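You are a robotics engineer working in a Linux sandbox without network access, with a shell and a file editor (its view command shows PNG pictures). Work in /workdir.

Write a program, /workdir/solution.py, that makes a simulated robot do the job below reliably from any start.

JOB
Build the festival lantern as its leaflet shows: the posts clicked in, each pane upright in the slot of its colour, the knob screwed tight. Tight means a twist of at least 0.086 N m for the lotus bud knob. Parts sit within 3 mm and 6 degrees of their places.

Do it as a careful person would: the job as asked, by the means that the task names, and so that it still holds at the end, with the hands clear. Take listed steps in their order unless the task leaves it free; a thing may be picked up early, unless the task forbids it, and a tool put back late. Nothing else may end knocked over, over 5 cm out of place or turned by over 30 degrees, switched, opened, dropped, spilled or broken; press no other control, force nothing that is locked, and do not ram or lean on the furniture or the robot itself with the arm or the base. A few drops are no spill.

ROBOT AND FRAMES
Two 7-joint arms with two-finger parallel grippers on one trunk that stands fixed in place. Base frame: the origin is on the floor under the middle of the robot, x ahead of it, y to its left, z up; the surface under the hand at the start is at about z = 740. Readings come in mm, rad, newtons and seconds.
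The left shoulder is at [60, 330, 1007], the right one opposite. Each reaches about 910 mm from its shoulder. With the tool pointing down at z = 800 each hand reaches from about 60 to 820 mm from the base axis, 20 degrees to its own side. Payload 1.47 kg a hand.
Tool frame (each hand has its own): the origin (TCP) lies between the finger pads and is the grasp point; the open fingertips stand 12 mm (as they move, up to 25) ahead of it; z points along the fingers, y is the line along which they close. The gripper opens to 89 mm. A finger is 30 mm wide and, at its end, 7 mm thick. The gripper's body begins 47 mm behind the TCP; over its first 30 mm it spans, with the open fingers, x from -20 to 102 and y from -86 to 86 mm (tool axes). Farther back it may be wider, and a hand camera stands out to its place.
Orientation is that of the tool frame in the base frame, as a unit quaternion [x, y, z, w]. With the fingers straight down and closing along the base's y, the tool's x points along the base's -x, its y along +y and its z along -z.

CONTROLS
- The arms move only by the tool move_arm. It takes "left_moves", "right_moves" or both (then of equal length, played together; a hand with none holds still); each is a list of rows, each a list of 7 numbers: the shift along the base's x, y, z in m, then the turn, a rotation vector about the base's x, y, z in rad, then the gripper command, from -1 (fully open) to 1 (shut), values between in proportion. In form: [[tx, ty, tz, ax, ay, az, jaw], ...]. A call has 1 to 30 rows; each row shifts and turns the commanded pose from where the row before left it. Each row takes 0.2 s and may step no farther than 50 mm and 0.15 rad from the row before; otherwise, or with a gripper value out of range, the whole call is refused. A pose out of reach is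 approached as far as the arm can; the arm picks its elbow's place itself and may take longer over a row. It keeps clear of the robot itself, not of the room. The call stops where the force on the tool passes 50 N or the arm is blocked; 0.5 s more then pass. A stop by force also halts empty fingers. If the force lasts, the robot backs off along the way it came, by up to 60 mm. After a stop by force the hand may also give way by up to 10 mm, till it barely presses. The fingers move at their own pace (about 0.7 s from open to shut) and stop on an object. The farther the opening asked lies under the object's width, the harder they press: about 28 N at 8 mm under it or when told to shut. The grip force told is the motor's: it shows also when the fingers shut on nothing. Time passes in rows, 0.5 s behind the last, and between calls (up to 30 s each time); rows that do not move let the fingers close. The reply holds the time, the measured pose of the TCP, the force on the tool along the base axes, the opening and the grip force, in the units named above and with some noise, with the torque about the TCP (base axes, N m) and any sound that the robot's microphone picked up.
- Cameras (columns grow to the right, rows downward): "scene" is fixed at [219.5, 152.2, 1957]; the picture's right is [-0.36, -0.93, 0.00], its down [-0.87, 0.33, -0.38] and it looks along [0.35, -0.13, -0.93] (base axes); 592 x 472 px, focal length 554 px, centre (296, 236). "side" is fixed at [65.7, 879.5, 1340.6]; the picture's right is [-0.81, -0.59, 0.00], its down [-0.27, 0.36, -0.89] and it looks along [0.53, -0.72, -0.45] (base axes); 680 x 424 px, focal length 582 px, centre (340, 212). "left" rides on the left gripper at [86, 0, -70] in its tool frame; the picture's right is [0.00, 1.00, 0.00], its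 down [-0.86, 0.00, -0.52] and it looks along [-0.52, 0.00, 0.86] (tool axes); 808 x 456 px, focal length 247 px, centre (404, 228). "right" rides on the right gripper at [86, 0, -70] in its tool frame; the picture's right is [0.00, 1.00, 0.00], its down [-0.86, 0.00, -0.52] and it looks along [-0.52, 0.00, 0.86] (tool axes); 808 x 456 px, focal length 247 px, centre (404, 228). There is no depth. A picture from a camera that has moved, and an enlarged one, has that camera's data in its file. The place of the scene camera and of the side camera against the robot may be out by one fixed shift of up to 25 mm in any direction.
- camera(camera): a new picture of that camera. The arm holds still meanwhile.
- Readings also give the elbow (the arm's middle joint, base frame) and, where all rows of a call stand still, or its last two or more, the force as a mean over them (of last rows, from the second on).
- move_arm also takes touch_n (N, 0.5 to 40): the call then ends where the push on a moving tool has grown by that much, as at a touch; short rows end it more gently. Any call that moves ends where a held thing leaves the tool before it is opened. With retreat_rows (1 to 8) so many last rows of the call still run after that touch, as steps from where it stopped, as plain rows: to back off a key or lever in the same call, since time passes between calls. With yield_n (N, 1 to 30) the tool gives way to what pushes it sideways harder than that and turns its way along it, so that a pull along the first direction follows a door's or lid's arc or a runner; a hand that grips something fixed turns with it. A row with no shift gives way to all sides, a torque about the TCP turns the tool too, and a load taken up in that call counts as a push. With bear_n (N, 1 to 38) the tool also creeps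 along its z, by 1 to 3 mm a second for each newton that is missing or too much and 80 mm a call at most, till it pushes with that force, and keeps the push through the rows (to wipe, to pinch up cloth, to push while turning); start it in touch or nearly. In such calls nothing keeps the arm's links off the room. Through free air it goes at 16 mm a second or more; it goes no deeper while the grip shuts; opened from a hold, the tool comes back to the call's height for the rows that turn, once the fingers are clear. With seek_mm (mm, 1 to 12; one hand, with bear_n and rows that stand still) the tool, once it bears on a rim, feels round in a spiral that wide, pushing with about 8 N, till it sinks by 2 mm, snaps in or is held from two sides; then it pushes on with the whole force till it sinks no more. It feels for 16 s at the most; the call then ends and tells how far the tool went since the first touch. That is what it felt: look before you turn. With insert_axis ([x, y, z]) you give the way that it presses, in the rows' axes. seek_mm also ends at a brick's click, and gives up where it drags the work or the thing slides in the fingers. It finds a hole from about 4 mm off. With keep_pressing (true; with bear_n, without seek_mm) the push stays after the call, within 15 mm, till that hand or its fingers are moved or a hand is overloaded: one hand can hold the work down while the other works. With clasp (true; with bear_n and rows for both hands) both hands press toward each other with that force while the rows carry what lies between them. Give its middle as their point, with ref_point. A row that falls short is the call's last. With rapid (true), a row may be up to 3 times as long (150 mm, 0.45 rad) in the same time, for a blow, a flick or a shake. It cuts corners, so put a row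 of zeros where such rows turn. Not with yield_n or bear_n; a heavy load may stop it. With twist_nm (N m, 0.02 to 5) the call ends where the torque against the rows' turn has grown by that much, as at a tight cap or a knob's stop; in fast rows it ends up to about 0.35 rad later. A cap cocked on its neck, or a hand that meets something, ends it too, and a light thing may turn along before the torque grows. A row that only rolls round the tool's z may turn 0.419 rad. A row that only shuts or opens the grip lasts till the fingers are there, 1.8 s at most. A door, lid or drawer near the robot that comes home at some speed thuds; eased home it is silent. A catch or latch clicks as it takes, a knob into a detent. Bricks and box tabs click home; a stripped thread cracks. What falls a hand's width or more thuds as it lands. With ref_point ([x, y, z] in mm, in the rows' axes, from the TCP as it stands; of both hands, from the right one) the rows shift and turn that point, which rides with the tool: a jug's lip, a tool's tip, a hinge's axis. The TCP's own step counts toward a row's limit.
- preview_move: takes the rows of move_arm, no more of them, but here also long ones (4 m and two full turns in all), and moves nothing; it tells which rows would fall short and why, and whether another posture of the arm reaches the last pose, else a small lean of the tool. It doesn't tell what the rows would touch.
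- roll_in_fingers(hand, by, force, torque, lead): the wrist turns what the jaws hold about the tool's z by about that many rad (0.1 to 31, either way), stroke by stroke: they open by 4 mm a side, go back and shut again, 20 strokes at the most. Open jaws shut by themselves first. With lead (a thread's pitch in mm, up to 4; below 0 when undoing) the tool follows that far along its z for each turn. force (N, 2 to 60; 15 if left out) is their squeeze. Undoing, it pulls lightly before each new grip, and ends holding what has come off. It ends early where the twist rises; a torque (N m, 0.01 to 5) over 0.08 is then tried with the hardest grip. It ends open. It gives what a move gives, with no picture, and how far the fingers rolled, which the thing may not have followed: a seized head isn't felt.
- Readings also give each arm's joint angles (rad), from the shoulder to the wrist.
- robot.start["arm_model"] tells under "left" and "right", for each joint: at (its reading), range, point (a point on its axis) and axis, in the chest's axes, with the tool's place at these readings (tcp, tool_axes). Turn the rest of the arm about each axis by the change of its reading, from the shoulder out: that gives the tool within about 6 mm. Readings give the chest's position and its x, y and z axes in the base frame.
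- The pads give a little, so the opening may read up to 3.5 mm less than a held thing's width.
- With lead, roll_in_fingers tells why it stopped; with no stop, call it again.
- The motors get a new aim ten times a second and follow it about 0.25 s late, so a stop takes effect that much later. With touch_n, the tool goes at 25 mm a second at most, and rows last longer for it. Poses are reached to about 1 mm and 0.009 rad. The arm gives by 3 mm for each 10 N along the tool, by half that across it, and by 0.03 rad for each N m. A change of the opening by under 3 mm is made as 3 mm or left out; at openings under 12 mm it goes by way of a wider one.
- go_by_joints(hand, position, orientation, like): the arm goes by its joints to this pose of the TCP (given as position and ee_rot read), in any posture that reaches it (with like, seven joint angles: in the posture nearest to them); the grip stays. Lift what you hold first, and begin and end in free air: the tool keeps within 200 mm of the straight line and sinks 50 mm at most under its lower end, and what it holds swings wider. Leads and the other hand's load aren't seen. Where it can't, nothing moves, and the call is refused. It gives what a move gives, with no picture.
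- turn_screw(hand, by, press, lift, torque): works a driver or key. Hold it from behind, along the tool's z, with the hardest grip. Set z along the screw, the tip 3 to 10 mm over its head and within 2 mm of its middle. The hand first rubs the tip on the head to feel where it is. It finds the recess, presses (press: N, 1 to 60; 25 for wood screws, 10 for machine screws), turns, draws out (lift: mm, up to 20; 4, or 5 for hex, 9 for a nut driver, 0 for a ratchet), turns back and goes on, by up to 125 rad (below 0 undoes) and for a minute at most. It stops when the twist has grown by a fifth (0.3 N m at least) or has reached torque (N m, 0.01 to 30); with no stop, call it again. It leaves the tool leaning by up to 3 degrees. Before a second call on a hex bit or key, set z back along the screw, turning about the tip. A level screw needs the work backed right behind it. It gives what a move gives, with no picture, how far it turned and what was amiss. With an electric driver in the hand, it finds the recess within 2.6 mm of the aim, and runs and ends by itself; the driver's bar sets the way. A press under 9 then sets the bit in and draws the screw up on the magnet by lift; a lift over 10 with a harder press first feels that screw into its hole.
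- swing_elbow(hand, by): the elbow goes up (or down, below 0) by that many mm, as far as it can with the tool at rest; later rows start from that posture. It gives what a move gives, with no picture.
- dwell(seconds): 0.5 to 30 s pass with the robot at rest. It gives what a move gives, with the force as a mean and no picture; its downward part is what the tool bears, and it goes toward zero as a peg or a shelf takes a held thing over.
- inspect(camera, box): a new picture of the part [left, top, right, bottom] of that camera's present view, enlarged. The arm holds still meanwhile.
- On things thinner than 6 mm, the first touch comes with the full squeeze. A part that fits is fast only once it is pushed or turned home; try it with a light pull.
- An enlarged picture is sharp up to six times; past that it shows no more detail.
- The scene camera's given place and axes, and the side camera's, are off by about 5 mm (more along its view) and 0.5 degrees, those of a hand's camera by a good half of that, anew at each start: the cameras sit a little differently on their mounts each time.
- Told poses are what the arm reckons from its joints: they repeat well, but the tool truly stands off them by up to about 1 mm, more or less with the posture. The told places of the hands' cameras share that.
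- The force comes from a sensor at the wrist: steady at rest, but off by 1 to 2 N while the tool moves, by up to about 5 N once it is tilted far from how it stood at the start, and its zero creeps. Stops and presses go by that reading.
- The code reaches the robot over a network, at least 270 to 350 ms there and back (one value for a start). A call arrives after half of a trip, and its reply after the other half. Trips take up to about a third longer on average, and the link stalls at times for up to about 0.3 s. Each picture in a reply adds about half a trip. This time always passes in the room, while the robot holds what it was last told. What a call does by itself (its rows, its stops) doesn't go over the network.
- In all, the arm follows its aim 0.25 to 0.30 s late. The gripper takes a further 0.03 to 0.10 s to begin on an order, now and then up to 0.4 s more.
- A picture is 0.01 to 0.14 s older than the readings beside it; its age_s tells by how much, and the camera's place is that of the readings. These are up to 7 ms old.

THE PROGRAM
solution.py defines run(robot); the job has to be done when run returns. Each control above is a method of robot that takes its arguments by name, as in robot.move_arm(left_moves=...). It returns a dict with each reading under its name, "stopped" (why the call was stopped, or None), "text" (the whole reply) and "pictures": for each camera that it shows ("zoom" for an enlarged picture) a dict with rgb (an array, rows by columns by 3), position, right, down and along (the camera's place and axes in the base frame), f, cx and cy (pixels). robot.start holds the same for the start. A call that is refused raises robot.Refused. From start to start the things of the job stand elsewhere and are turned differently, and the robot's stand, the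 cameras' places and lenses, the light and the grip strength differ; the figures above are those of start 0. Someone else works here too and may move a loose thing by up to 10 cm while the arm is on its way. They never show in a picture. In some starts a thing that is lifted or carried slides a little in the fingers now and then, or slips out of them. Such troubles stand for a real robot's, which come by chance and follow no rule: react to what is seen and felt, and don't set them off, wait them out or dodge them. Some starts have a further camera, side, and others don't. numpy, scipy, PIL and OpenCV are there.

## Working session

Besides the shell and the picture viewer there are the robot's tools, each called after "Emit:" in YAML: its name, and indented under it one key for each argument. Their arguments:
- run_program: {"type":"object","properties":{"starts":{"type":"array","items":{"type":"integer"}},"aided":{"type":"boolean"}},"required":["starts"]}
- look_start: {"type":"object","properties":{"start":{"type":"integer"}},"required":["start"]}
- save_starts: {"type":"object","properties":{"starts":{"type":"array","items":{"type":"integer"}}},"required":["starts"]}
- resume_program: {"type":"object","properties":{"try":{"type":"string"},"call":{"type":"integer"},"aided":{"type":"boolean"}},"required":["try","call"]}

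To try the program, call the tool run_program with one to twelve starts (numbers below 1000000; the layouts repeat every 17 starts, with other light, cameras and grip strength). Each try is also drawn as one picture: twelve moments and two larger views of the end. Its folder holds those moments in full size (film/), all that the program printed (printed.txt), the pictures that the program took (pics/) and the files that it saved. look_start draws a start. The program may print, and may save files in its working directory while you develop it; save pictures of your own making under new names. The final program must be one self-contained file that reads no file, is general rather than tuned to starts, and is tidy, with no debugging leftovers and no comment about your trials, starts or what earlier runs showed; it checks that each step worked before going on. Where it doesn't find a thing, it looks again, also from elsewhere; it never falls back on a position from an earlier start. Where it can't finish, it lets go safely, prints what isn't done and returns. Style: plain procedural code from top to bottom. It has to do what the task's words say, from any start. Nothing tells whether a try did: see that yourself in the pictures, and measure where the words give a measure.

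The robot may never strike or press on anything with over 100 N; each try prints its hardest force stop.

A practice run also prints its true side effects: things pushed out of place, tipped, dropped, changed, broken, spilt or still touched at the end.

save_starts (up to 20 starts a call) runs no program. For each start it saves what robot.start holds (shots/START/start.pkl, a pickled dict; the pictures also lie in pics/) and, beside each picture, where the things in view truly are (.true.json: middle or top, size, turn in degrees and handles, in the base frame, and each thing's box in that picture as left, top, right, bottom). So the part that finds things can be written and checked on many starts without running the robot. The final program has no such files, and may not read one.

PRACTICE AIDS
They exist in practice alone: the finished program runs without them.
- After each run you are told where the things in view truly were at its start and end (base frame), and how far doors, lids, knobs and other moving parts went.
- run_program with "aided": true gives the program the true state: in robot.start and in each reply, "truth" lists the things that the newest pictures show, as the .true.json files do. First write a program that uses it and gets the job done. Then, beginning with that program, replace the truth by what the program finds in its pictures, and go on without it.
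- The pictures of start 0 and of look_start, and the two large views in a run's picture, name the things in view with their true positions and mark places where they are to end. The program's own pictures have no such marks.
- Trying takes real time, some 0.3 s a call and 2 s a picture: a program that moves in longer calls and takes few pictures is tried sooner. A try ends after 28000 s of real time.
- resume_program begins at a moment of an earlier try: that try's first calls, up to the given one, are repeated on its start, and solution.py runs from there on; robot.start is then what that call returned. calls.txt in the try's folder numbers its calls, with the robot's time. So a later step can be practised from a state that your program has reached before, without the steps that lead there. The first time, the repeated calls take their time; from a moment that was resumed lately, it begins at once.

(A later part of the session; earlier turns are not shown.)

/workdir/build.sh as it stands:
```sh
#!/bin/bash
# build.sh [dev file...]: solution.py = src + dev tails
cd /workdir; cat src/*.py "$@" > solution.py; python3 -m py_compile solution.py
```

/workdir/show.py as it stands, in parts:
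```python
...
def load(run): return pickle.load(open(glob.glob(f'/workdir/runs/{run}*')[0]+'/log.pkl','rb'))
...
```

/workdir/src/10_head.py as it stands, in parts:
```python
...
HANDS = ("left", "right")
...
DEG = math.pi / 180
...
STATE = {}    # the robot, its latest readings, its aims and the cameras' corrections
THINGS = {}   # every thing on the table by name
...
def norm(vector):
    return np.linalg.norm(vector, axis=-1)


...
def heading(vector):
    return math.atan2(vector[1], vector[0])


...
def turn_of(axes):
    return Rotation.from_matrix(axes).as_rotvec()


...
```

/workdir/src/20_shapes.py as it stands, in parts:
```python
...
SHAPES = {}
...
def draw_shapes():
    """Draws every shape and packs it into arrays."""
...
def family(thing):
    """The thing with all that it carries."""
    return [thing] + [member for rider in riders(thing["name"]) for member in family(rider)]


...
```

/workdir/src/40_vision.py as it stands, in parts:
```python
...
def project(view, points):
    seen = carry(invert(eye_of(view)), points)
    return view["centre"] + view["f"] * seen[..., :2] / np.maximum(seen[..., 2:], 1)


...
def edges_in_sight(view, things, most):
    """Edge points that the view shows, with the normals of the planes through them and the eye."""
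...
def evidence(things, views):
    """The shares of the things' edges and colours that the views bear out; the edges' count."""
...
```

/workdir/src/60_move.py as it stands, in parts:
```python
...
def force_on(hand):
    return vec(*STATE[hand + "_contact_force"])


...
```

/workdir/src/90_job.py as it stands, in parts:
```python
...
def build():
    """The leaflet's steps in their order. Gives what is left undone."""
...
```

```bash
cd /workdir && cat src/80_handle.py src/90_job.py dev/fake.py dev/why.py dev/off.py dev/ed.py
```

```text
# ---------------------------------------------------------------- taking things

def root_of(thing):
    """The thing on the table that carries this one, or the thing itself."""
    return thing if thing["host"] not in THINGS else root_of(THINGS[thing["host"]])


def find_again(root, hand, view):
    """Fits a loose thing in a close view; if it is not there, looks for it round about."""
    if view is not None and settle_on(root, view, [root["pose"]], 10, 0.08):
        return True
    for camera in (hand, *fixed_cameras()):
        if find(root, photo(camera), middle_of(root), 150):
            return True
    for member in family(root):
        member["lost"] = True
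    return False


def look_at(thing, hand):
    """Measures a thing from the hand that waits by it. False if it is no longer about there."""
    root, before = root_of(thing), middle_of(thing)
    view = photo(hand, room_round([thing], 20 if root is thing else 45))
    if not find_again(root, hand, view) or view is None or norm(middle_of(thing) - before) > 12:
        return False
    if root is not thing:
        fit([view], [in_holder(thing)], (3, 2, 1.5, 1.0, 0.7))
    return borne_out([thing], [view])


def centred(pose, thing, grip):
    """A thing's pose in the tool frame after the fingers have shut on it."""
    point = carry(pose, carry(grip["pose"], vec(0, 0, 12)))
    closing = pose[1] @ grip["pose"][1][:, 1]
    if thing["kind"] in ("pane", "base"):
        rotation = align(closing, vec(0, 1, 0))
    else:
        rotation = align(pose[1][:, 2], unit(pose[1][:, 2] * (1, 0, 1)))
    return shifted(pivoted(pose, rotation, point), -point[1] * vec(0, 1, 0))


def let_go(hand, opening):
    """Opens the fingers and draws them back."""
    for thing in riders(hand):
        thing["host"] = None
    set_opening(hand, opening)
    return go(hand, backed(tool_pose(hand)))


def grasp(thing, hand, grip, angle):
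    """Goes to a thing, looks at it and shuts the fingers on it. False if they hold nothing."""
    on_thing = compose((vec(0, 0, 0), spin(angle)), grip["pose"])
    STATE["opening"][hand] = grip["opening"]
    if not (park(other_hand(hand)) and travel(hand, backed(compose(thing["pose"], on_thing)))
            and look_at(thing, hand)):
        return False
    tool = compose(thing["pose"], on_thing)
    if go_exactly(hand, backed(tool, BACK - 5), 1.0) and go(hand, tool, touch_n=6) \
            and go_exactly(hand, tool, 0.8, touch_n=6):
        set_opening(hand, max(grip["width"] - (3 if thing["kind"] == "drum" else 9), 0))
        if is_gripped(hand, grip):
            planned = thing["pose"][0], thing["pose"][1] @ spin(angle)
            in_hand = centred(compose(invert(tool_pose(hand)), planned), thing, grip)
            thing.update({"host": hand, "grip": grip,
                          "in hand": (in_hand[0], in_hand[1] @ spin(-angle))})
            return True
    let_go(hand, grip["opening"])
    return False


def take(thing, hand, grip, angle):
    """Grasps a thing and draws it straight out of where it stands."""
    rise = rise_of(thing)
    if not grasp(thing, hand, grip, angle):
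        return False
    go(hand, shifted(tool_pose(hand), rise * UP), touch_n=15)
    return thing["host"] == hand


# ---------------------------------------------------------------- joining things

def seat_pose(station):
    if station["host"] is None:
        return station["pose"]
    return compose(THINGS[station["host"]]["pose"], station["seat"])


def tool_over(thing, station, angle, height):
    """The tool's pose that has the held thing so high over its seat."""
    position, axes = seat_pose(station)
    return compose((position + height * UP, axes @ spin(angle)), invert(thing["in hand"]))


def in_fingers(thing):
    """A held thing, free to slide and turn on the pads, as fit takes it."""
    twist = 3 if thing["kind"] in ("frame", "roof") else 1
    return thing, pivot_of(thing), freedom([1.2, 0.4, 1.2], [0.7, 2.5, twist],
                                           tool_pose(thing["host"])[1])


def look_at_joint(thing, station, closely):
    """Measures the held thing and what it goes into, in the same pictures."""
    hand, seat = thing["host"], seat_pose(station)[0]
    root = root_of(THINGS[station["host"]])
    joint = seat + (station["entry"] + station.get("foot", 0)) * UP
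    views = [photo(hand)]
    if closely:
        views.append(photo(hand, joint + grid(*[(-station["size"], station["size"])] * 2, (-8, 8))))
    else:
        views += [photo(camera, room_round([thing, root], 8)) for camera in fixed_cameras()]
    views = [view for view in views if view]
    start = root["pose"]
    set_pose(root, at_rest(root, start))
    if not closely:
        search(root, views[:1], 6, 0.03)
    fit(views, [in_fingers(thing), resting(root)])
    if not borne_out([thing], views):
        set_pose(thing, compose(tool_pose(hand), thing["in hand"]))
        search(thing, views, 14, 0.35)
        fit(views, [in_fingers(thing), resting(root)])
    seen = borne_out([thing], views)
    if seen:
        thing["in hand"] = compose(invert(tool_pose(hand)), thing["pose"])
    if not borne_out(family(root), views):
        set_pose(root, start)
        find_again(root, hand, None)
        return False
    return seen


def height_over(thing, station):
    return thing["pose"][0][2] - seat_pose(station)[0][2]


def lower(thing, station, angle):
    """Lowers the held thing till it meets something, slowly where it must find its way in."""
    hand = thing["host"]
    drop, aim = height_over(thing, station) + 2.5, STATE["aim"][hand]
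    play(hand, straight(aim, shifted(aim, -drop * UP), 2.5), touch_n=4)


def line_up(thing, station, angle):
    """Brings the held thing to just over the mouth of its seat, by looking and correcting."""
    hand, height = thing["host"], station["entry"] + 4
    if not (go_exactly(hand, tool_over(thing, station, angle, height_over(thing, station)), 1.0)
            and go(hand, tool_over(thing, station, angle, height), touch_n=5)):
        return False
    for _ in range(4):
        if thing["host"] != hand or not look_at_joint(thing, station, True):
            return False
        miss = (thing["pose"][0] - seat_pose(station)[0])[:2]
        goal = tool_over(thing, station, angle, height)
        if norm(miss) < 0.45 and norm(turn_of(goal[1] @ tool_pose(hand)[1].T)) < 0.6 * DEG:
            break
        go(hand, goal)
    return thing["host"] == hand


def put(thing, station):
    """Carries the held thing to a station and lowers it in. It is still held when this ends."""
    hand = thing["host"]
    for attempt in range(6):
        grip = dict(thing["grip"], pose=invert(thing["in hand"]))
        cost, angle = best_stance(hand, obstacles(hand, family(thing)), thing, seat_pose(station),
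                                  station["rise"], grip)
        if cost == math.inf and attempt == 0:
            return False
        if travel(hand, tool_over(thing, station, angle, station["rise"])):
            if station["host"] is None:
                lower(thing, station, angle)
                return thing["host"] == hand
            seat = seat_pose(station)[0]
            if look_at_joint(thing, station, False) and norm(seat_pose(station)[0] - seat) < 12 \
                    and line_up(thing, station, angle):
                lower(thing, station, angle)
                if thing["host"] == hand and height_over(thing, station) < station["short"]:
                    return True
        if thing["host"] != hand or THINGS[station["host"] or "base"]["lost"]:
            return False
        go(hand, shifted(tool_pose(hand),
                         max(station["rise"] - height_over(thing, station), 0) * UP))
    return False


def press(hand):
    """Pushes the held post straight down, a little harder each time, till it clicks."""
    (position, axes), aim, free = tool_pose(hand), STATE["aim"][hand], force_on(hand)[2]
    clicked = False
    for _ in range(25):
        push = force_on(hand)[2] - free
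        if clicked or push > 45.5 or not riders(hand):
            break
        down = min(4.0, (47 - push) / 1.5)
        moved = go(hand, (vec(*position[:2], tool_pose(hand)[0][2] - down), axes))
        clicked = "snap" in STATE["text"] or "click" in STATE["text"]
        if not moved:
            return clicked
    play(hand, straight(STATE["aim"][hand], (vec(*aim[0][:2], tool_pose(hand)[0][2]), aim[1])))
    return clicked


def screw(hand):
    """Turns the held knob down its thread till it is tight."""
    for _ in range(8):
        note(STATE["robot"].roll_in_fingers(hand=hand, by=31, force=15, torque=0.14, lead=1))
        STATE["aim"][hand] = tool_pose(hand)
        if "twist" in STATE["text"]:
            return True
    return False


def release(thing, station):
    """Lets go of a thing at its station and checks that it stays there."""
    hand, seat = thing["host"], seat_pose(station)
    turned = heading((seat[1].T @ thing["pose"][1])[:, 0])
    let_go(hand, thing["grip"]["opening"])
    if station["host"] is None:
        set_pose(thing, at_rest(thing, thing["pose"]))
        return True
    if thing["shape"]["fold"]:
        turned -= wrap(turned, 2 * math.pi / thing["shape"]["fold"])
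    set_pose(thing, (seat[0], seat[1] @ spin(turned)))
    thing["host"] = station["host"]
    return sits_right(thing, station, hand)


def sits_right(thing, station, hand):
    """Looks from the hand whether a thing sits on its seat, and keeps the pose that it has."""
    view, root = photo(hand, room_round([thing], 45)), root_of(thing)
    thing["host"] = None
    fit([view], [resting(root), in_holder(thing)])
    thing["host"] = station["host"]
    position, axes = compose(invert(seat_pose(station)), thing["pose"])
    return borne_out([thing], [view]) and norm(position) < 2.8 and axes[2, 2] > math.cos(5.5 * DEG)


# ---------------------------------------------------------------- the job

def goal(host, seat, entry, rise, size, short=1.5, **more):
    """A seat on a host. The part meets it at the height entry and is clear of all at rise; size
    is half the joint's width, and short how far over the seat a touch counts as being in."""
    return dict(host=host, seat=seat, entry=entry, rise=rise, size=size, short=short, **more)


def bring(thing, goals, finish=None):
    """Brings a thing to one of the goals, by way of other places if it takes another grip."""
    for _ in range(10):
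        refresh()
        if not find_lost():
            return None
        for station in goals:
            station["pose"] = seat_pose(station)
        hop = plan_move(thing, goals)
        if hop is None:
            return None
        station, hand, grip, angle, _ = hop
        if not take(thing, hand, grip, angle):
            continue
        if put(thing, station):
            reached = any(station is wanted for wanted in goals)
            thing["goal"] = station
            done = reached and (finish is None or finish(hand))
            if release(thing, station) and done:
                return station
        elif thing["host"] == hand:
            return None
    return None


def slide_base():
    """Draws the base along the table to where both hands reach all round it."""
    base = THINGS["base"]
    for _ in range(4):
        refresh()
        start = base["pose"][0]
        if max(norm((start - shoulder(hand))[:2]) for hand in HANDS) < 590:
            return True
        others = cKDTree(skin_of(known_things(family(base)))[:, :2])
        spots = SITE + grid(span(100, 10), span(60, 10), [0])
        way = start + np.linspace(0.2, 1, 9)[:, None, None] * (spots - start)
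        room = others.query(way[..., :2])[0] - 108
        far = np.max([norm((spots - shoulder(hand))[:, :2]) for hand in HANDS], axis=0)
        merit = (0.3 * room[-1].clip(max=50) - far.clip(min=560) - 0.1 * norm(spots - start)
                 - 1000 * (room.min(0) < min(6, others.query(start[:2])[0] - 109)))
        spot = spots[merit.argmax()]
        if norm(spot - start) < 12:
            return True
        hand, grip, angle = plan_slide(base, spot)
        if hand is None:
            return False
        if grasp(base, hand, grip, angle):
            aim = STATE["aim"][hand]
            shift = (spot - base["pose"][0]) * (1, 1, 0) + 0.5 * UP
            play(hand, straight(aim, shifted(aim, shift), 10))
            let_go(hand, grip["opening"])
            set_pose(base, at_rest(base, base["pose"]))
            look_at(base, hand)
    return False


def stand_knob():
    knob = THINGS["knob"]
    spots = [station for station in way_stations(knob) if is_upright(station["pose"])]
    return bring(knob, spots)


def build():
    """The leaflet's steps in their order. Gives what is left undone."""
    if not survey():
        return "finding the parts"
    stand_knob()
    if not bring(THINGS["lamp"], [goal("base", (PLATE * UP, LEVEL), 7.6, 26, 28)]):
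        return "the lamp"
    if not bring(THINGS["drum"], [goal("lamp", (38 * UP, LEVEL), 18, 72, 32, 2.5, foot=38)]):
        return "the shadow drum"
    slide_base()
    sockets = [goal("base", socket, 13.6, 24, 20, 3.0, steepest=0) for socket in SOCKETS]
    sockets.sort(key=lambda socket: -norm(seat_pose(socket)[0] - shoulder("left")))
    for socket in sockets:
        post = min(riders("block"), key=lambda post: norm(post["pose"][0] - shoulder("left")))
        if not bring(post, [socket], press):
            return "the posts"
    for colour in PANE_ORDER:
        pane = next(pane for pane in of_kind("pane") if pane["colour"] == colour)
        if not bring(pane, [goal("base", STATE["slots"][colour], 11.8, 145, 42)]):
            return f"the {colour} pane"
    if not bring(THINGS["frame"], [goal("base", (142 * UP, LEVEL), 12, 24, 95)]):
        return "the top frame"
    if not bring(THINGS["roof"], [goal("frame", (4 * UP, LEVEL), 32, 72, 110, 2.5)]):
        return "the roof"
    if not bring(THINGS["knob"], [goal("frame", (64 * UP, LEVEL), 0, 15, 25, 1.5, steepest=0)],
                 screw):
        return "the knob"
    return None


def run(robot):
    take_stock(robot)
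    for hand in HANDS:
        go_by_joints(hand, parking_pose(hand))
    undone = build()
    print("The lantern is built." if undone is None else f"Not done: {undone} and what follows.")
# kinematic dry run with perfect sight: tests planning and routes only
exec(open('/workdir/dev/off.py').read())
KN={0:(404,46),1:(769,64),2:(503,155),3:(787,76),4:(498,35),5:(740,246),6:(761,66),7:(495,305),8:(521,356),9:(503,175),10:(731,213),11:(435,167),12:(513,253),13:(493,366),14:(760,120),15:(398,99),16:(432,358)}
LF={0:(807,307),1:(942,194),2:(835,289),3:(923,257),4:(952,304),5:(967,237),6:(961,314),7:(933,261),8:(914,358),9:(890,289),10:(935,335),11:(928,360),12:(951,296),13:(944,306),14:(919,258),15:(838,362),16:(936,328)}
class Fake:
    Refused=ValueError
    def __init__(s,d): s.start=d; s.t=0; s.worst=0
    def read(s,h,pose):
        j,st=postures(h,[pose]); w=STATE['opening'][h]; g=getattr(s,'want',None)
        held=g is not None and w<g['width'] and s.hand==h
        return {h+'_position':pose[0].tolist(),h+'_ee_rot':Rotation.from_matrix(pose[1]).as_quat().tolist(),h+'_joint angles':j[0].tolist(),h+'_width':g['width'] if held else w,h+'_grasp_force':25*held,'stopped':None,'text':'snap twist'}
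    def move_arm(s,**k):
        h='left' if 'left_moves' in k else 'right'; rows=np.array(k[h+'_moves']); s.t+=.2*len(rows)+.85
        assert norm(rows[:,:3]).max()<.05 and norm(rows[:,3:6]).max()<.15,(norm(rows[:,:3]).max(),norm(rows[:,3:6]).max())
        return s.read(h,STATE['aim'][h])
    def go_by_joints(s,hand,position,orientation,like): return s.read(hand,(vec(*position),Rotation.from_quat(orientation).as_matrix()))
    def roll_in_fingers(s,hand,**k): return s.read(hand,STATE['aim'][hand])
def survey():
    list_things(); T=truth(S); g=np.random.default_rng(SEED); J=lambda: g.uniform(-JIT,JIT,2)
    N={'lantern base':'base','lantern lamp':'lamp','shadow drum':'drum','top frame':'frame','lantern roof':'roof'}
    P=pickle.load(open('data/layouts.pkl','rb'))[S]
    for k,(x,y,a) in P.items(): set_pose(THINGS[k],(vec(x,y,TABLE),spin(a*DEG)))
    r=resting_poses('knob')[0]; place_middle(THINGS['knob'],(r[0],spin(g.uniform(0,6.28))@r[1]),KN[S]); place_middle(THINGS['leaflet'],(vec(0,0,TABLE),LEVEL),LF[S])
    for t in THINGS.values(): t['lost']=False
    ps=sorted(of_kind('pane'),key=lambda p:p['pose'][0][0])
    for p,c in zip(ps,'green orange red blue purple yellow'.split()): p['colour']=c
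    STATE['slots']=dict(zip(PANE_ORDER,SLOTS[::-1])); return True
def refresh(*a): pass
def look_at(*a): return True
def look_at_joint(*a): return True
def sits_right(*a): return True
def lower(thing,station,angle): go(thing['host'],tool_over(thing,station,angle,0))
def press(h): return True
_g=grasp
def grasp(thing,hand,grip,angle):
    STATE['robot'].want=grip; STATE['robot'].hand=hand; ok=_g(thing,hand,grip,angle)
    OUT.append(f"{thing['name'].replace(' ','')[:5] if thing['kind'] not in('post','pane') else thing['kind'][:2]}{hand[0].upper()}{grip['tilt']}{'e' if grip['width']==59 else ''}{'' if ok else '!'}"); return ok
_t=travel
def travel(h,g):
    ok=_t(h,g)
    if not ok: OUT.append('NOROUTE')
    return ok
JIT=0;SEED=0
if __name__=='__main__':
  for S in eval(sys.argv[1]):
    SEED=S+100*int(sys.argv[2]); OUT=[]; t0=time.time(); R=Fake(pickle.load(open(f'shots/{S}/start.pkl','rb'))); take_stock(R)
    for h in HANDS: go_by_joints(h,parking_pose(h))
    u=build(); print(S,f'{time.time()-t0:.0f}s sim{R.t:.0f}',u or 'OK',THINGS['base']['pose'][0][:2].round(),' '.join(OUT),flush=True)
exec(open('/workdir/dev/fake.py').read().split("if __name__")[0])
def setup(s,seed=0,gone=()):
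    global S,OUT,SEED
    S=s;SEED=s+100*seed;OUT=[];take_stock(Fake(pickle.load(open(f'shots/{S}/start.pkl','rb'))))
    for h in HANDS: go_by_joints(h,parking_pose(h))
    survey()
    for g in gone: THINGS[g]['lost']=True
def why(name,top=4):
    t=THINGS[name]; rows=[]
    for h in HANDS:
        tree=obstacles(h,family(t),parked=True)
        for g in grips_of(t['kind']):
            for a in np.arange(t['shape']['fold'] or 48)*2*math.pi/(t['shape']['fold'] or 48):
                tool=compose((t['pose'][0],t['pose'][1]@spin(a)),g['pose']); tg=table_gaps(tool,g['width'])
                if tg[0]<0.3 or tg[1]<8 or norm(carry(tool,vec(0,0,-247))-shoulder(h))>760: continue
                j,st=postures(h,[tool,backed(tool)]); ag=arm_gaps(tree,h,j); hg=min(hand_gap(tree,backed(tool,b),g['opening']) for b in (0,30,65)); _,lean,roll=split_axes(h,tool)
                rows.append((max(st.max()-1,0)*100+max(4-ag.min(),0)+max(1.5-hg,0)*10,h,g['tilt'],round(a/DEG),st,ag,round(hg,1),lean[:2],round(roll,1)))
    print(S,name,middle_of(t),t['pose'][1][:,2])
    for r in sorted(rows,key=lambda r:r[0])[:top]: print('   ',*r[1:])
# offline helpers
import glob,pickle,sys,time,json,os
sys.path.insert(0,'/workdir'); os.chdir('/workdir')
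exec(''.join(open(f).read() for f in sorted(glob.glob('/workdir/src/*.py'))))
from mont import mont
from tr import truth
np.set_printoptions(suppress=True,precision=2,linewidth=170)
draw_shapes()
def init(d):
    STATE.clear(); THINGS.clear(); STATE.update({k:v for k,v in d.items() if k!='pictures'})
    read_arm_model(d)
    STATE['gains']={}; STATE['mounts']={c:ORIGIN for c in d['pictures']}
    STATE['first views']={c:make_view(c,p) for c,p in d['pictures'].items()}
def overlay(view,things,k=1):
    im=np.clip(view['rgb'][:,:,::-1],0,255).astype(np.uint8).copy()
    if k!=1: im=cv2.resize(im,None,fx=k,fy=k,interpolation=cv2.INTER_CUBIC)
    if not things: return im
    P,n=edges_in_sight(view,things,3000)
    for q in (project(view,P)+.5)*k-.5: cv2.circle(im,tuple((q*8).round().astype(int).tolist()),5,(255,255,0),-1,cv2.LINE_AA,3)
    return im
class Still:
    """a robot that stands parked; zooms are cut from saved tiles"""
    def __init__(s,d):
        s.start=d; s.d=d
        for t in d['tiles']: t['rgb']=cv2.imdecode(t['rgb'],1)
    def camera(s,camera): return {'pictures':{camera:s.d['pictures'][camera]}}
    def inspect(s,camera,box):
        p=dict(s.d['pictures'][camera]); H,W=p['rgb'].shape[:2]; k=min(W/(box[2]-box[0]),H/(box[3]-box[1]))
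        z=dict(p,f=p['f']*k,cx=(p['cx']-box[0])*k,cy=(p['cy']-box[1])*k); size=(round((box[2]-box[0])*k),round((box[3]-box[1])*k)); out=np.zeros((size[1],size[0],3),np.uint8)
        for t in [p]+(s.d['tiles'] if camera=='scene' else []):
            a=z['f']/t['f']; M=np.array([[a,0,z['cx']-.5-a*(t['cx']-.5)],[0,a,z['cy']-.5-a*(t['cy']-.5)]])
            cv2.warpAffine(t['rgb'],M,size,out,cv2.INTER_LINEAR,cv2.BORDER_TRANSPARENT)
        z['rgb']=out; return {'pictures':{'zoom':z}}
def sub(f,a,b,n=1):
    f='/workdir/src/'+[x for x in __import__('os').listdir('/workdir/src') if x.startswith(f)][0] if '/' not in f else f
    s=open(f).read(); assert a in s,(f,a); assert n!=1 or s.count(a)==1,('many',f,a); open(f,'w').write(s.replace(a,b))
def func(f,name,text):
    """replace a top-level def"""
    import re
    f='/workdir/src/'+[x for x in __import__('os').listdir('/workdir/src') if x.startswith(f)][0]
    s=open(f).read(); m=re.search(r'^def '+name+r'\(.*?(?=^\S(?<![)\]}])|\Z)',s[:],re.S|re.M)
    i=s.index('\ndef '+name+'(')+1; j=re.compile(r'\n\n\n(?=\S|\Z)').search(s,i).end()
    open(f,'w').write(s[:i]+(text.strip('\n')+'\n\n\n' if text.strip() else '')+s[j:])
```

```bash
cd /workdir && cat tr.py mont.py show.py; cat dev/collect.py; ls runs runs/005_start*/ | head -50; head -c 1500 runs/005_start*/calls.txt; python3 - <<'E'
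import json,glob
f=glob.glob('/workdir/shots/6/pics/*scene*.true.json')[0]
d=json.load(open(f)); print(type(d)); 
for t in (d if isinstance(d,list) else d.get('things',d))[:40]: print(str(t)[:230])
E
```

```text
import json,glob
def truth(s):
    out={}
    for f in glob.glob(f'shots/{s}/pics/*.true.json'):
        for t in json.load(open(f))['things']:
            out[(t['name'],tuple(t['centre']))]=t
    return list(out.values())
if __name__=='__main__':
  for s in range(17):
    T=truth(s)
    print('--',s)
    for t in sorted(T,key=lambda t:t['name']):
        if 'pane' in t['name'] and t['name'] not in('star pane','lotus pane'): continue
        if 'post' in t['name']: continue
        print('  ',t['name'],t['centre'],t['size'] if s==0 or 'knob' in t['name'] else '',t['yaw'],t['tilt'],t['foot_top_z'],{k:v for k,v in t.items() if k not in('name','centre','size','yaw','tilt','foot_top_z','box')} or '')
    print('   posts',[t['centre'][:2] for t in T if 'post' in t['name']],[t['yaw'] for t in T if 'post' in t['name']][:1])
import sys,cv2,numpy as np
def mont(out,ims,cols,w=None):
    ims=[cv2.imread(i) if isinstance(i,str) else i for i in ims]
    if w: ims=[cv2.resize(i,(w,int(i.shape[0]*w/i.shape[1])),interpolation=cv2.INTER_AREA) for i in ims]
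    H=max(i.shape[0] for i in ims);W=max(i.shape[1] for i in ims)
    rows=(len(ims)+cols-1)//cols
    M=np.zeros((rows*H,cols*W,3),np.uint8)
    for k,i in enumerate(ims):
        M[k//cols*H:k//cols*H+i.shape[0],k%cols*W:k%cols*W+i.shape[1]]=i
    cv2.imwrite(out,M)
if __name__=='__main__':
    mont(sys.argv[1],sys.argv[4:],int(sys.argv[2]),int(sys.argv[3]) or None)
import sys,pickle,cv2,numpy as np,glob
from mont import mont
def load(run): return pickle.load(open(glob.glob(f'/workdir/runs/{run}*')[0]+'/log.pkl','rb'))
if __name__=='__main__':
    L=load(sys.argv[1])
    if len(sys.argv)==2:
        print([(i,p['cam'],p['tag']) for i,p in enumerate(L)])
    else:
        ims=[]
        for i in eval(sys.argv[4]):
            im=np.array(L[i]['rgb'])[:,:,::-1].copy(); cv2.putText(im,f"{i} {L[i]['cam']} {L[i]['tag']}",(5,20),0,.7,(0,255,255),2); ims.append(im)
        mont('v/a.png',ims,int(sys.argv[2]),int(sys.argv[3]) or None)
def run(robot):
    import pickle
    take_stock(robot)
    for h in HANDS:
        ok=go_by_joints(h,parking_pose(h)); print(h,ok,STATE[h+'_joint angles'],postures(h,[parking_pose(h)])[0].round(2),STATE['time'])
    out={k:v for k,v in STATE.items() if isinstance(v,(list,float,int,str))}; out['arm_model']=robot.start['arm_model']
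    pics={}
    for c in STATE['first views']: pics[c]=robot.camera(camera=c)['pictures'][c]
    out['pictures']=pics
    H,W=pics['scene']['rgb'].shape[:2]; tiles=[]
    for i in range(3):
        for j in range(3):
            z=robot.inspect(camera='scene',box=[W*i//3,H*j//3,W*(i+1)//3,H*(j+1)//3])['pictures']['zoom']; z=dict(z); z['rgb']=cv2.imencode('.jpg',z['rgb'],[1,95])[1]; tiles.append(z)
    out['tiles']=tiles
    pickle.dump(out,open('parked.pkl','wb'))
runs:
002_start1
003_start1
004_start1
005_start1
006_start0
006_start1
006_start2
006_start3
006_start4
006_start5
006_start6
006_start7
006_start8

runs/005_start1/:
calls.txt
film
film.png
log.pkl
pics
printed.txt
solution.py
1 5.4 s move_arm
2 10.9 s move_arm
3 13.4 s move_arm
4 13.7 s inspect
5 15.7 s move_arm
6 16.0 s inspect
7 17.8 s move_arm
8 18.1 s inspect
9 18.5 s inspect
10 22.5 s move_arm
11 24.9 s move_arm
12 25.1 s inspect
13 27.2 s move_arm
14 27.5 s inspect
15 29.5 s move_arm
16 31.2 s move_arm
17 32.8 s move_arm
18 34.3 s move_arm
19 36.3 s move_arm
20 36.6 s camera
21 38.2 s move_arm
22 39.7 s move_arm
23 42.1 s move_arm
24 43.7 s move_arm
25 45.3 s move_arm
26 46.8 s move_arm
27 48.0 s move_arm
28 49.5 s move_arm
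29 49.8 s camera
30 52.9 s move_arm
31 53.2 s camera
32 54.8 s move_arm
33 56.0 s move_arm
34 58.9 s move_arm
35 60.4 s move_arm
36 61.9 s move_arm
37 62.1 s camera
38 64.6 s move_arm
39 65.9 s move_arm
40 66.2 s camera
41 69.1 s move_arm
42 70.4 s move_arm
43 72.1 s move_arm
44 72.4 s camera
45 74.3 s move_arm
46 76.7 s move_arm
47 77.1 s inspect
48 78.4 s move_arm
49 79.7 s move_arm
50 81.1 s move_arm
51 82.5 s move_arm
52 83.9 s move_arm
53 85.0 s move_arm
54 86.5 s move_arm
55 86.8 s camera
56 89.8 s move_arm
57 91.2 s move_arm
58 91.5 s camera
59 95.4 s move_arm
60 96.6 s move_arm
61 98.1 s move_arm
62 98.4 s camera
63 101.9 s move_arm
64 105.4 s move_arm
65 107.5 s move_arm
66 108.6 s move_arm
67 110.0 s move_arm
68 111.3 s move_arm
69 112.8 s move_arm
70 113.1 s camera
71 115.5 s move_arm
72 117.4 s move_arm
73 118.5 s move_arm
74 120.7 s move_arm
75 122.1 s move_arm
76 140.4 s move_arm
77 141.9 s move_arm
78 143.3 s move_arm
79 144.8 s move_arm
80 146.1 s move_arm<class 'dict'>
{'name': 'lantern base', 'centre': [589.0, 57.0, 756.0], 'size': [216.0, 187.0, 32.0], 'yaw': -78.0, 'tilt': 0, 'foot_top_z': [740.0, 772.0], 'box': [208, 222, 306, 311]}
{'name': 'lantern lamp', 'centre': [566.0, 324.0, 790.0], 'size': [30.0, 30.0, 100.0], 'yaw': 18.0, 'tilt': 0, 'foot_top_z': [740.0, 840.0], 'box': [122, 252, 142, 270]}
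{'name': 'shadow drum', 'centre': [776.0, -39.0, 768.0], 'size': [54.0, 54.0, 56.0], 'yaw': 29.0, 'tilt': 0, 'foot_top_z': [740.0, 796.0], 'box': [297, 172, 322, 202]}
{'name': 'carp pane', 'centre': [600.0, -161.0, 805.0], 'size': [59.0, 5.0, 118.0], 'yaw': -75.0, 'tilt': 0, 'foot_top_z': [746.0, 864.0], 'box': [343, 256, 378, 274]}
{'name': 'star pane', 'centre': [702.0, -134.0, 805.0], 'size': [59.0, 5.0, 118.0], 'yaw': -75.0, 'tilt': 0, 'foot_top_z': [746.0, 864.0], 'box': [335, 206, 368, 227]}
{'name': 'lotus pane', 'centre': [532.0, -178.0, 805.0], 'size': [59.0, 5.0, 118.0], 'yaw': -75.0, 'tilt': 0, 'foot_top_z': [746.0, 864.0], 'box': [349, 290, 384, 305]}
{'name': 'moon pane', 'centre': [634.0, -152.0, 805.0], 'size': [59.0, 5.0, 118.0], 'yaw': -75.0, 'tilt': 0, 'foot_top_z': [746.0, 864.0], 'box': [341, 239, 374, 258]}
{'name': 'hare pane', 'centre': [566.0, -170.0, 805.0], 'size': [59.0, 5.0, 118.0], 'yaw': -75.0, 'tilt': 0, 'foot_top_z': [746.0, 864.0], 'box': [346, 273, 381, 289]}
{'name': 'drum pane', 'centre': [668.0, -143.0, 805.0], 'size': [59.0, 5.0, 118.0], 'yaw': -75.0, 'tilt': 0, 'foot_top_z': [746.0, 864.0], 'box': [338, 223, 371, 242]}
{'name': 'top frame', 'centre': [606.0, 500.0, 772.0], 'size': [179.0, 157.0, 64.0], 'yaw': 131.0, 'tilt': 0, 'foot_top_z': [740.0, 804.0], 'box': [25, 199, 97, 261]}
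{'name': 'lantern roof', 'centre': [717.0, -413.0, 762.0], 'size': [208.0, 180.0, 44.0], 'yaw': -78.0, 'tilt': 0, 'foot_top_z': [740.0, 784.0], 'box': [426, 191, 522, 276]}
{'name': 'lantern post', 'centre': [637.0, 274.0, 813.0], 'size': [12.0, 12.0, 136.0], 'yaw': -72.0, 'tilt': 0, 'foot_top_z': [745.0, 881.0], 'box': [146, 215, 164, 236]}
{'name': 'lantern post', 'centre': [675.0, 286.0, 813.0], 'size': [12.0, 12.0, 136.0], 'yaw': -72.0, 'tilt': 0, 'foot_top_z': [745.0, 881.0], 'box': [144, 197, 162, 219]}
{'name': 'lantern post', 'centre': [713.0, 299.0, 813.0], 'size': [12.0, 12.0, 136.0], 'yaw': -72.0, 'tilt': 0, 'foot_top_z': [745.0, 881.0], 'box': [141, 179, 159, 202]}
{'name': 'lantern post', 'centre': [649.0, 236.0, 813.0], 'size': [12.0, 12.0, 136.0], 'yaw': -72.0, 'tilt': 0, 'foot_top_z': [745.0, 881.0], 'box': [166, 212, 182, 232]}
{'name': 'lantern post', 'centre': [687.0, 248.0, 813.0], 'size': [12.0, 12.0, 136.0], 'yaw': -72.0, 'tilt': 0, 'foot_top_z': [745.0, 881.0], 'box': [163, 193, 180, 215]}
```

```bash
cd /workdir && cat > dev/log.py <<'E'


# ======== dev tail: logging, overlays, checkpoints
import pickle, zlib, base64, time as _time, traceback, os
np.set_printoptions(suppress=True, precision=1, linewidth=200)
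_L = {'f': None, 'd': 0, 'n': 0, 'pic': 0, 'truth': {}, 'brings': 0, 'skip': 0}
CHECKPOINT = globals().get('CHECKPOINT')
def log(*a):
    _L['f'].write(' ' * _L['d'] + ' '.join(str(x) for x in a) + '\n'); _L['f'].flush()
def _nm(x):
    if isinstance(x, dict):
        if 'name' in x: return x['name']
        if 'camera' in x: return 'view:' + x['camera']
        if 'tilt' in x: return f"grip{x['tilt']}/{x['width']}"
        if 'host' in x: return f"@{x['host']}"
        return '{}'
    if isinstance(x, tuple) and len(x) == 2 and isinstance(x[1], np.ndarray) and x[1].shape == (3, 3): return str(x[0])
    if isinstance(x, (list, tuple)): return '[' + ' '.join(_nm(y) for y in x[:6]) + ']'
    if isinstance(x, float): return f'{x:.2f}'
    if callable(x): return x.__name__
    return str(x)[:40]
class Logged:
    def __init__(s, r): s.r = r; s.start = r.start; s.Refused = r.Refused
    def __getattr__(s, name):
        def call(**k):
            try: rep = getattr(s.r, name)(**k)
            except s.r.Refused as e:
                log('REFUSED', name, e); raise
            _L['n'] += 1
            for t in rep.get('truth') or []: _L['truth'][t['name'] + (str(np.round(np.array(t['centre'][:2]) / 25)) if 'post' in t['name'] else '')] = t
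            if name in ('camera', 'inspect'): return rep
            h = k.get('hand') or ('left' if 'left_moves' in k else 'right')
            opt = {a: b for a, b in k.items() if not a.endswith('_moves') and a not in ('hand', 'like', 'position', 'orientation')}
            extra = [l for l in rep['text'].split('\n') if not l.startswith(('left_', 'right_', 'time', 'chest', 'truth'))]
            log(f"#{_L['n']} t{rep['time']:.0f} {name if name != 'move_arm' else ''} {h[0]}{len(k.get(h + '_moves', []))}", opt or '', np.array(rep[h + '_position']), 'F', np.array(rep[h + '_contact_force']), 'w', rep[h + '_width'], rep[h + '_grasp_force'], rep['stopped'] or '', ' | '.join(extra)[:330])
            return rep
        return call
def _trace(name):
    f = globals()[name]
    def g(*a, **k):
        log('>', name, *[_nm(x) for x in a]); _L['d'] += 1; t0 = _time.process_time()
        try: r = f(*a, **k)
        finally: _L['d'] -= 1
        dt = _time.process_time() - t0
        log('<', name, _nm(r), f'({dt:.0f}s)' if dt > 2 else ''); return r
    g.__name__ = name; globals()[name] = g
def _overlay(view, things):
    im = np.clip(view['rgb'][:, :, ::-1], 0, 255).astype(np.uint8).copy()
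    P, n = edges_in_sight(view, things, 500)
    for q in project(view, P): cv2.circle(im, tuple((q * 8).round().astype(int).tolist()), 6, (255, 255, 0), -1, cv2.LINE_AA, 3)
    return im
def _pose(t):
    p, a = t['pose']; return f"{t['name']} {p} yaw {heading(a[:, 0]) / DEG:.1f} z {a[:2, 2] / DEG}"
_fit = fit
def fit(views, free, *a, **k):
    before = [t['pose'] for t, _, _ in free]; r = _fit(views, free, *a, **k); ids = []
    for v in views:
        _L['pic'] += 1; ids.append(_L['pic'])
        if v['camera'] in HANDS or _L.get('all'):
            im = _overlay(v, [m for t, _, _ in free for m in family(t)]); cv2.putText(im, f"{_L['pic']} {v['camera']} #{_L['n']}", (5, 20), 0, .7, (0, 255, 255), 2)
            cv2.imwrite(f"f{_L['pic']:04d}.jpg", im, [1, 88])
    for (t, _, _), b in list(zip(free, before))[:2]:
        e = evidence([t], views)
        log('fit', ids, views[0]['camera'], _pose(t), 'moved', t['pose'][0] - b[0], f'{norm(turn_of(t["pose"][1] @ b[1].T)) / DEG:.1f}deg ev {e[0]:.2f} {e[1]:.2f} {e[2]}')
    return r
def _save(tag):
    st = {k: v for k, v in STATE.items() if k not in ('robot', 'first views', 'truth')}
    st['first views'] = {c: dict(v, rgb=np.zeros(v['rgb'].shape, np.uint8), maps={}) for c, v in STATE['first views'].items()}
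    th = {n: {k: v for k, v in t.items() if k != 'shape'} for n, t in THINGS.items()}
    open(f"ck{_L['n']}.bin", 'wb').write(zlib.compress(pickle.dumps((st, th, _L['n'], _L['brings'])), 9)); log('CHECKPOINT', _L['n'], tag)
def _step(name):
    f = globals()[name]
    def g(*a, **k):
        if _L['d']: return f(*a, **k)
        if _L['brings'] < _L['skip']:
            _L['brings'] += 1; return True
        _save(name + ' ' + ' '.join(_nm(x) for x in a[:1])); _L['brings'] += 1
        if _L['brings'] > globals().get('STOP_AFTER', 99): raise SystemExit
        t0 = STATE['time']; n0 = _L['n']; r = f(*a, **k)
        print(name if name != 'bring' else '', *[_nm(x) for x in a[:1]], 'ok' if r else 'FAILED', f"#{n0}-{_L['n']} {STATE['time'] - t0:.0f}s", end='; '); return r
    globals()[name] = g
for _n in 'survey find_lost calibrate read_colours bring slide_base stand_knob plan_move plan_slide take grasp look_at find_again find travel put look_at_joint line_up lower press screw release sits_right let_go'.split() + globals().get('MORE', []):
    if _n in globals(): _trace(_n)
for _n in ('survey', 'bring', 'slide_base', 'stand_knob'): _step(_n)
_run = run; _stock = take_stock
def take_stock(robot):
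    if not CHECKPOINT: return _stock(robot)
    st, th, n, b = pickle.loads(zlib.decompress(base64.b64decode(CHECKPOINT)))
    draw_shapes(); STATE.update(st); STATE['robot'] = robot; _L['n'] = n; _L['skip'] = b
    for name, t in th.items(): THINGS[name] = dict(t, shape=SHAPES[t['kind']])
    globals()['go_by_joints'] = lambda *a, _g=go_by_joints: _L['brings'] < b or _g(*a)
def run(robot):
    _L['f'] = open('log.txt', 'w'); t0 = _time.process_time()
    try: _run(Logged(robot))
    except SystemExit: pass
    except Exception: print(traceback.format_exc()[-900:]); log(traceback.format_exc())
    for t in THINGS.values(): log('END', _pose(t), t['host'], t['lost'], t['colour'])
    for c, m in STATE['mounts'].items(): log('mount', c, m[0], turn_of(m[1]) / DEG)
    print(f"cpu {_time.process_time() - t0:.0f}s calls {_L['n']} time {STATE['time']:.0f}")
E
cat > mk.sh <<'E'
#!/bin/bash
# mk.sh [RUN CALL] : dev build with logging; with RUN CALL embeds that checkpoint. env STOP=n stops before the n+1th step
cd /workdir; : > /tmp/ck.py
if [ -n "$1" ]; then echo "CHECKPOINT='$(base64 -w0 $(ls -d runs/$1*)/ck$2.bin)'" > /tmp/ck.py; fi
[ -n "$STOP" ] && echo "STOP_AFTER=$STOP" >> /tmp/ck.py
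./build.sh /tmp/ck.py dev/log.py $EXTRA
E
chmod +x mk.sh
./mk.sh && echo built
```

```text
built
```

Emit:
run_program:
  starts: [6]

```text
start 6: the program ran to its end; ended at 255 s after 110 calls; force stops 0; side effects: none; picture: runs/007_start6/film.png
truly, at the start (base frame, mm): lantern base middle [589.0, 57.0, 756.0], turned -78.0 degrees; lantern lamp middle [566.0, 324.0, 790.0], turned 18.0 degrees; shadow drum middle [776.0, -39.0, 768.0], turned 29.0 degrees; carp pane middle [600.0, -161.0, 805.0], turned -75.0 degrees; star pane middle [702.0, -134.0, 805.0], turned -75.0 degrees; lotus pane middle [532.0, -178.0, 805.0], turned -75.0 degrees; moon pane middle [634.0, -152.0, 805.0], turned -75.0 degrees; hare pane middle [566.0, -170.0, 805.0], turned -75.0 degrees; drum pane middle [668.0, -143.0, 805.0], turned -75.0 degrees; top frame middle [606.0, 500.0, 772.0], turned 131.0 degrees; lantern roof middle [717.0, -413.0, 762.0], turned -78.0 degrees; lantern post middle [637.0, 274.0, 813.0], turned -72.0 degrees; lantern post middle [675.0, 286.0, 813.0], turned -72.0 degrees; lantern post middle [713.0, 299.0, 813.0], turned -72.0 degrees; lantern post middle [649.0, 236.0, 813.0], turned -72.0 degrees; lantern post middle [687.0, 248.0, 813.0], turned -72.0 degrees
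truly, at the end (base frame, mm): lantern base middle [589.0, 57.0, 756.0], turned -78.0 degrees; lantern lamp middle [566.0, 324.0, 790.0], turned 18.0 degrees; shadow drum middle [776.0, -39.0, 768.0], turned 29.0 degrees; carp pane middle [600.0, -161.0, 805.0], turned -75.0 degrees; star pane middle [702.0, -134.0, 805.0], turned -75.0 degrees; lotus pane middle [532.0, -178.0, 805.0], turned -75.0 degrees; moon pane middle [634.0, -152.0, 805.0], turned -75.0 degrees; hare pane middle [566.0, -170.0, 805.0], turned -75.0 degrees; drum pane middle [668.0, -143.0, 805.0], turned -75.0 degrees; top frame middle [606.0, 500.0, 772.0], turned 131.0 degrees; lantern roof middle [717.0, -413.0, 762.0], turned -78.0 degrees; lantern post middle [637.0, 274.0, 813.0], turned -72.0 degrees; lantern post middle [675.0, 286.0, 813.0], turned -72.0 degrees; lantern post middle [713.0, 299.0, 813.0], turned -72.0 degrees; lantern post middle [649.0, 236.0, 813.0], turned -72.0 degrees; lantern post middle [687.0, 248.0, 813.0], turned -72.0 degrees
survey FAILED #2-110 246s; Not done: finding the parts and what follows.
cpu 67s calls 110 time 254
```

```bash
cd /workdir/runs/007_start6 && ls | head -80 | tr '\n' ' '; echo; head -110 log.txt | cut -c1-220
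```

```text
calls.txt ck2.bin f0012.jpg f0013.jpg f0014.jpg f0015.jpg f0016.jpg f0017.jpg f0018.jpg f0019.jpg f0031.jpg f0032.jpg f0033.jpg f0034.jpg f0035.jpg f0036.jpg f0037.jpg f0038.jpg f0050.jpg f0051.jpg f0052.jpg f0053.jpg f0054.jpg f0055.jpg f0056.jpg f0057.jpg film film.png log.txt pics printed.txt solution.py 
#1 t5 go_by_joints l0  [ 329.9  569.7 1069.8] F [0.  0.  0.6] w 88.8 0.0  
#2 t8 go_by_joints r0  [ 329.6 -570.1 1070.2] F [0.4 0.1 0.2] w 88.8 0.1  
CHECKPOINT 2 survey 
> survey
 > find_lost
  > find leaflet view:scene
   fit [1] scene leaflet [882.  314.6 740.1] yaw -0.1 z [0.  0.1] moved [-1.3  0.4  0.1] 0.1deg ev 0.69 0.66 400
  < find True 
  > find base view:scene
   fit [2] scene base [596.7  63.9 740.2] yaw -17.8 z [-0. -0.] moved [-3.7 -1.9  0.2] 0.4deg ev 0.94 0.78 400
  < find True 
  > find roof view:scene
   fit [3] scene roof [ 724.8 -403.5  740.2] yaw 42.1 z [-0.1  0. ] moved [-6.5  5.2  0.2] 0.7deg ev 0.94 0.85 400
  < find True 
  > find frame view:scene
   fit [4] scene frame [613.  506.6 740.1] yaw 11.4 z [-0. -0.] moved [-3.9 -6.7  0.1] 0.3deg ev 0.89 0.75 400
  < find True 
  > find rack view:scene
   fit [5] scene rack [ 625.5 -149.7  740.2] yaw -75.3 z [-0. -0.] moved [-3.5 -0.   0.2] 0.6deg ev 0.63 0.40 400
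  < find True 
  > find block view:scene
   fit [6] scene block [688.8 276.6 740.1] yaw 18.3 z [-0.1  0. ] moved [-4.9 -2.6  0.1] 0.1deg ev 0.83 0.61 331
  < find True 
  > find drum view:scene
   fit [7] scene drum [785.5 -30.7 740.1] yaw -0.0 z [-0. -0.] moved [-5.  -0.3  0.1] 0.0deg ev 0.95 0.42 400
  < find True (2s)
  > find lamp view:scene
   fit [8] scene lamp [574.2 335.2 740.1] yaw 0.0 z [-0.1  0. ] moved [-2.6 -1.   0.1] 0.1deg ev 0.98 0.71 233
  < find True (3s)
  > find knob view:scene
   fit [9] scene knob [785.6  84.5 752. ] yaw -145.3 z [-47.  -32.5] moved [ 1.2  0.3 -0. ] 0.4deg ev 0.93 0.86 121
  < find True 
 < find_lost True (14s)
 > calibrate
  fit [10] scene base [598.3  64.4 751.6] yaw -17.7 z [-0.3 -0.1] moved [-2.5 -1.3 11.4] 0.3deg ev 0.93 0.75 400
  fit [11] side base [593.4  53.4 748. ] yaw -16.7 z [ 0.  -0.6] moved [-13.4  17.6   7.8] 1.1deg ev 0.78 0.70 400
  > travel left [583.3  70.6 945. ]
   #15 t35  l23  [583.1  70.4 944.2] F [-0.2 -0.2  0.2] w 88.8 0.1  left joints allow a turn about the tool's z of: [2.269, -4.363]
  < travel True 
  fit [12] left base [589.3  57.5 743.3] yaw -17.8 z [-0.3 -0.3] moved [-0.2 -0.   3.2] 0.4deg ev 0.93 0.69 400
  > travel left [583.3  70.6 930. ]
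   #17 t41  l17  [582.8  70.  929.7] F [0.4 0.4 0.4] w 88.8 0.1  left joints allow a turn about the tool's z of: [4.014, -4.014]
  < travel True 
  fit [13] left base [587.4  59.1 743.1] yaw -17.7 z [ 0.2 -0.2] moved [0.2 0.1 2.9] 0.3deg ev 0.96 0.70 400
  > travel left [583.3  70.6 945. ]
   #19 t46  l17  [583.1  70.6 944.5] F [0.2 0.3 0.4] w 88.8 0.0  left joints allow a turn about the tool's z of: [4.887, -1.745]
  < travel True 
  fit [14] left base [587.9  58.2 743.2] yaw -17.8 z [0.1 0.2] moved [0.7 0.6 3.1] 0.2deg ev 0.90 0.76 400
  > travel left [583.3  70.6 930. ]
   #21 t51  l13  [583.3  71.  930.3] F [-0.1  0.3  0.4] w 88.8 0.1  left joints allow a turn about the tool's z of: [3.491, -3.142]
  < travel True 
  fit [15] left base [589.3  58.1 743.3] yaw -17.8 z [ 0.2 -0.4] moved [-0.2 -0.4  3.1] 0.4deg ev 0.92 0.73 400
  > travel left [ 330.  570. 1070.]
   #23 t56  l16  [ 329.1  570.9 1070.1] F [0.6 0.1 0.3] w 88.8 0.1  left joints allow a turn about the tool's z of: [4.189, -3.142]
  < travel True 
  > travel right [584.6  55.1 945. ]
   #24 t61  r19  [585.6  54.4 943.8] F [0.5 0.  0.4] w 88.8 0.1  right joints allow a turn about the tool's z of: [1.571, -4.887]
   #25 t62  r1  [584.3  55.4 944.8] F [-0.1  0.6  0.2] w 88.8 0.0  right joints allow a turn about the tool's z of: [1.571, -4.887]
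  < travel True 
  fit [16] right base [586.6  57.9 736.5] yaw -17.9 z [-0.4  0.1] moved [-0.6  0.3 -3.7] 0.5deg ev 0.91 0.77 400
  > travel right [584.6  55.1 930. ]
   #27 t68  r17  [585.8  56.  929.4] F [0.6 0.4 0.4] w 88.8 0.0  right joints allow a turn about the tool's z of: [3.84, -4.014]
   #28 t69  r1  [585.   54.6 929.1] F [0.7 0.6 0.4] w 88.8 0.2  right joints allow a turn about the tool's z of: [3.84, -4.014]
  < travel True 
  fit [17] right base [590.4  55.  738.6] yaw -17.9 z [-2.5  1.1] moved [ 0.1  0.1 -1.5] 2.7deg ev 0.69 0.71 400
  > travel right [584.6  55.1 945. ]
   #30 t75  r17  [586.2  56.  944. ] F [-0.2  0.2 -0.1] w 88.8 0.1  right joints allow a turn about the tool's z of: [4.189, -2.269]
   #31 t76  r1  [585.4  54.6 944.7] F [ 0.   0.1 -0.2] w 88.8 0.0  right joints allow a turn about the tool's z of: [4.189, -2.269]
  < travel True 
  fit [18] right base [590.3  53.6 736.1] yaw -17.9 z [-0.1  0. ] moved [ 0.8  0.1 -4.1] 0.2deg ev 0.93 0.69 400
  > travel right [575.9  48.7 930. ]
   #33 t81  r13  [577.7  48.7 929.6] F [ 0.2  0.  -0.3] w 88.8 0.0  right joints allow a turn about the tool's z of: [2.967, -3.491]
   #34 t82  r1  [576.4  48.5 929.3] F [ 0.  -0.1 -0.2] w 88.8 0.1  right joints allow a turn about the tool's z of: [2.967, -3.491]
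  < travel True 
  fit [19] right base [586.5  54.1 736.3] yaw -18.0 z [-0.1 -0.2] moved [-0.7  0.6 -3.9] 0.3deg ev 0.94 0.70 400
  > travel right [ 330. -570. 1070.]
   #36 t88  r18  [ 331.  -569.9 1069. ] F [-0.1  0.4 -0.1] w 88.8 0.1  right joints allow a turn about the tool's z of: [4.189, -3.142]
  < travel True 
 < calibrate False (8s)
 > find_lost
  > find leaflet view:scene
   fit [20] scene leaflet [882.  314.6 740.1] yaw -0.1 z [0.  0.1] moved [-1.3  0.4  0.1] 0.1deg ev 0.69 0.66 400
  < find True (2s)
  > find base view:scene
   fit [21] scene base [596.8  63.9 740.2] yaw -17.8 z [-0. -0.] moved [-3.7 -1.9  0.2] 0.4deg ev 0.93 0.77 400
  < find True 
  > find roof view:scene
   fit [22] scene roof [ 725.  -403.4  740.2] yaw 42.1 z [-0.1  0. ] moved [-6.3  5.3  0.2] 0.7deg ev 0.95 0.85 400
  < find True 
  > find frame view:scene
   fit [23] scene frame [613.1 506.7 740.1] yaw 11.4 z [-0.1 -0. ] moved [-4.5 -7.6  0.1] 0.3deg ev 0.90 0.75 400
  < find True 
  > find rack view:scene
   fit [24] scene rack [ 625.5 -149.6  740.2] yaw -75.3 z [-0. -0.] moved [-3.5  0.1  0.2] 0.6deg ev 0.64 0.41 400
  < find True 
  > find block view:scene
   fit [25] scene block [688.7 276.6 740.1] yaw 18.3 z [-0.1  0. ] moved [-4.9 -2.6  0.1] 0.1deg ev 0.84 0.61 331
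  < find True 
  > find drum view:scene
   fit [26] scene drum [785.5 -30.7 740.1] yaw -0.0 z [-0. -0.] moved [-4.9 -0.3  0.1] 0.0deg ev 0.95 0.43 400
  < find True (2s)
  > find lamp view:scene
   fit [27] scene lamp [574.2 335.2 740. ] yaw 0.0 z [-0.1  0. ] moved [-2.6 -1.1  0. ] 0.1deg ev 0.98 0.71 233
  < find True (2s)
  > find knob view:scene
   fit [28] scene knob [785.6  84.5 752. ] yaw -145.3 z [-47.  -32.5] moved [ 1.2  0.3 -0. ] 0.4deg ev 0.93 0.86 121
  < find True 
 < find_lost True (14s)
 > calibrate
  fit [29] scene base [598.3  64.4 751.6] yaw -17.7 z [-0.3 -0.1] moved [-2.6 -1.3 11.4] 0.3deg ev 0.91 0.75 400
```

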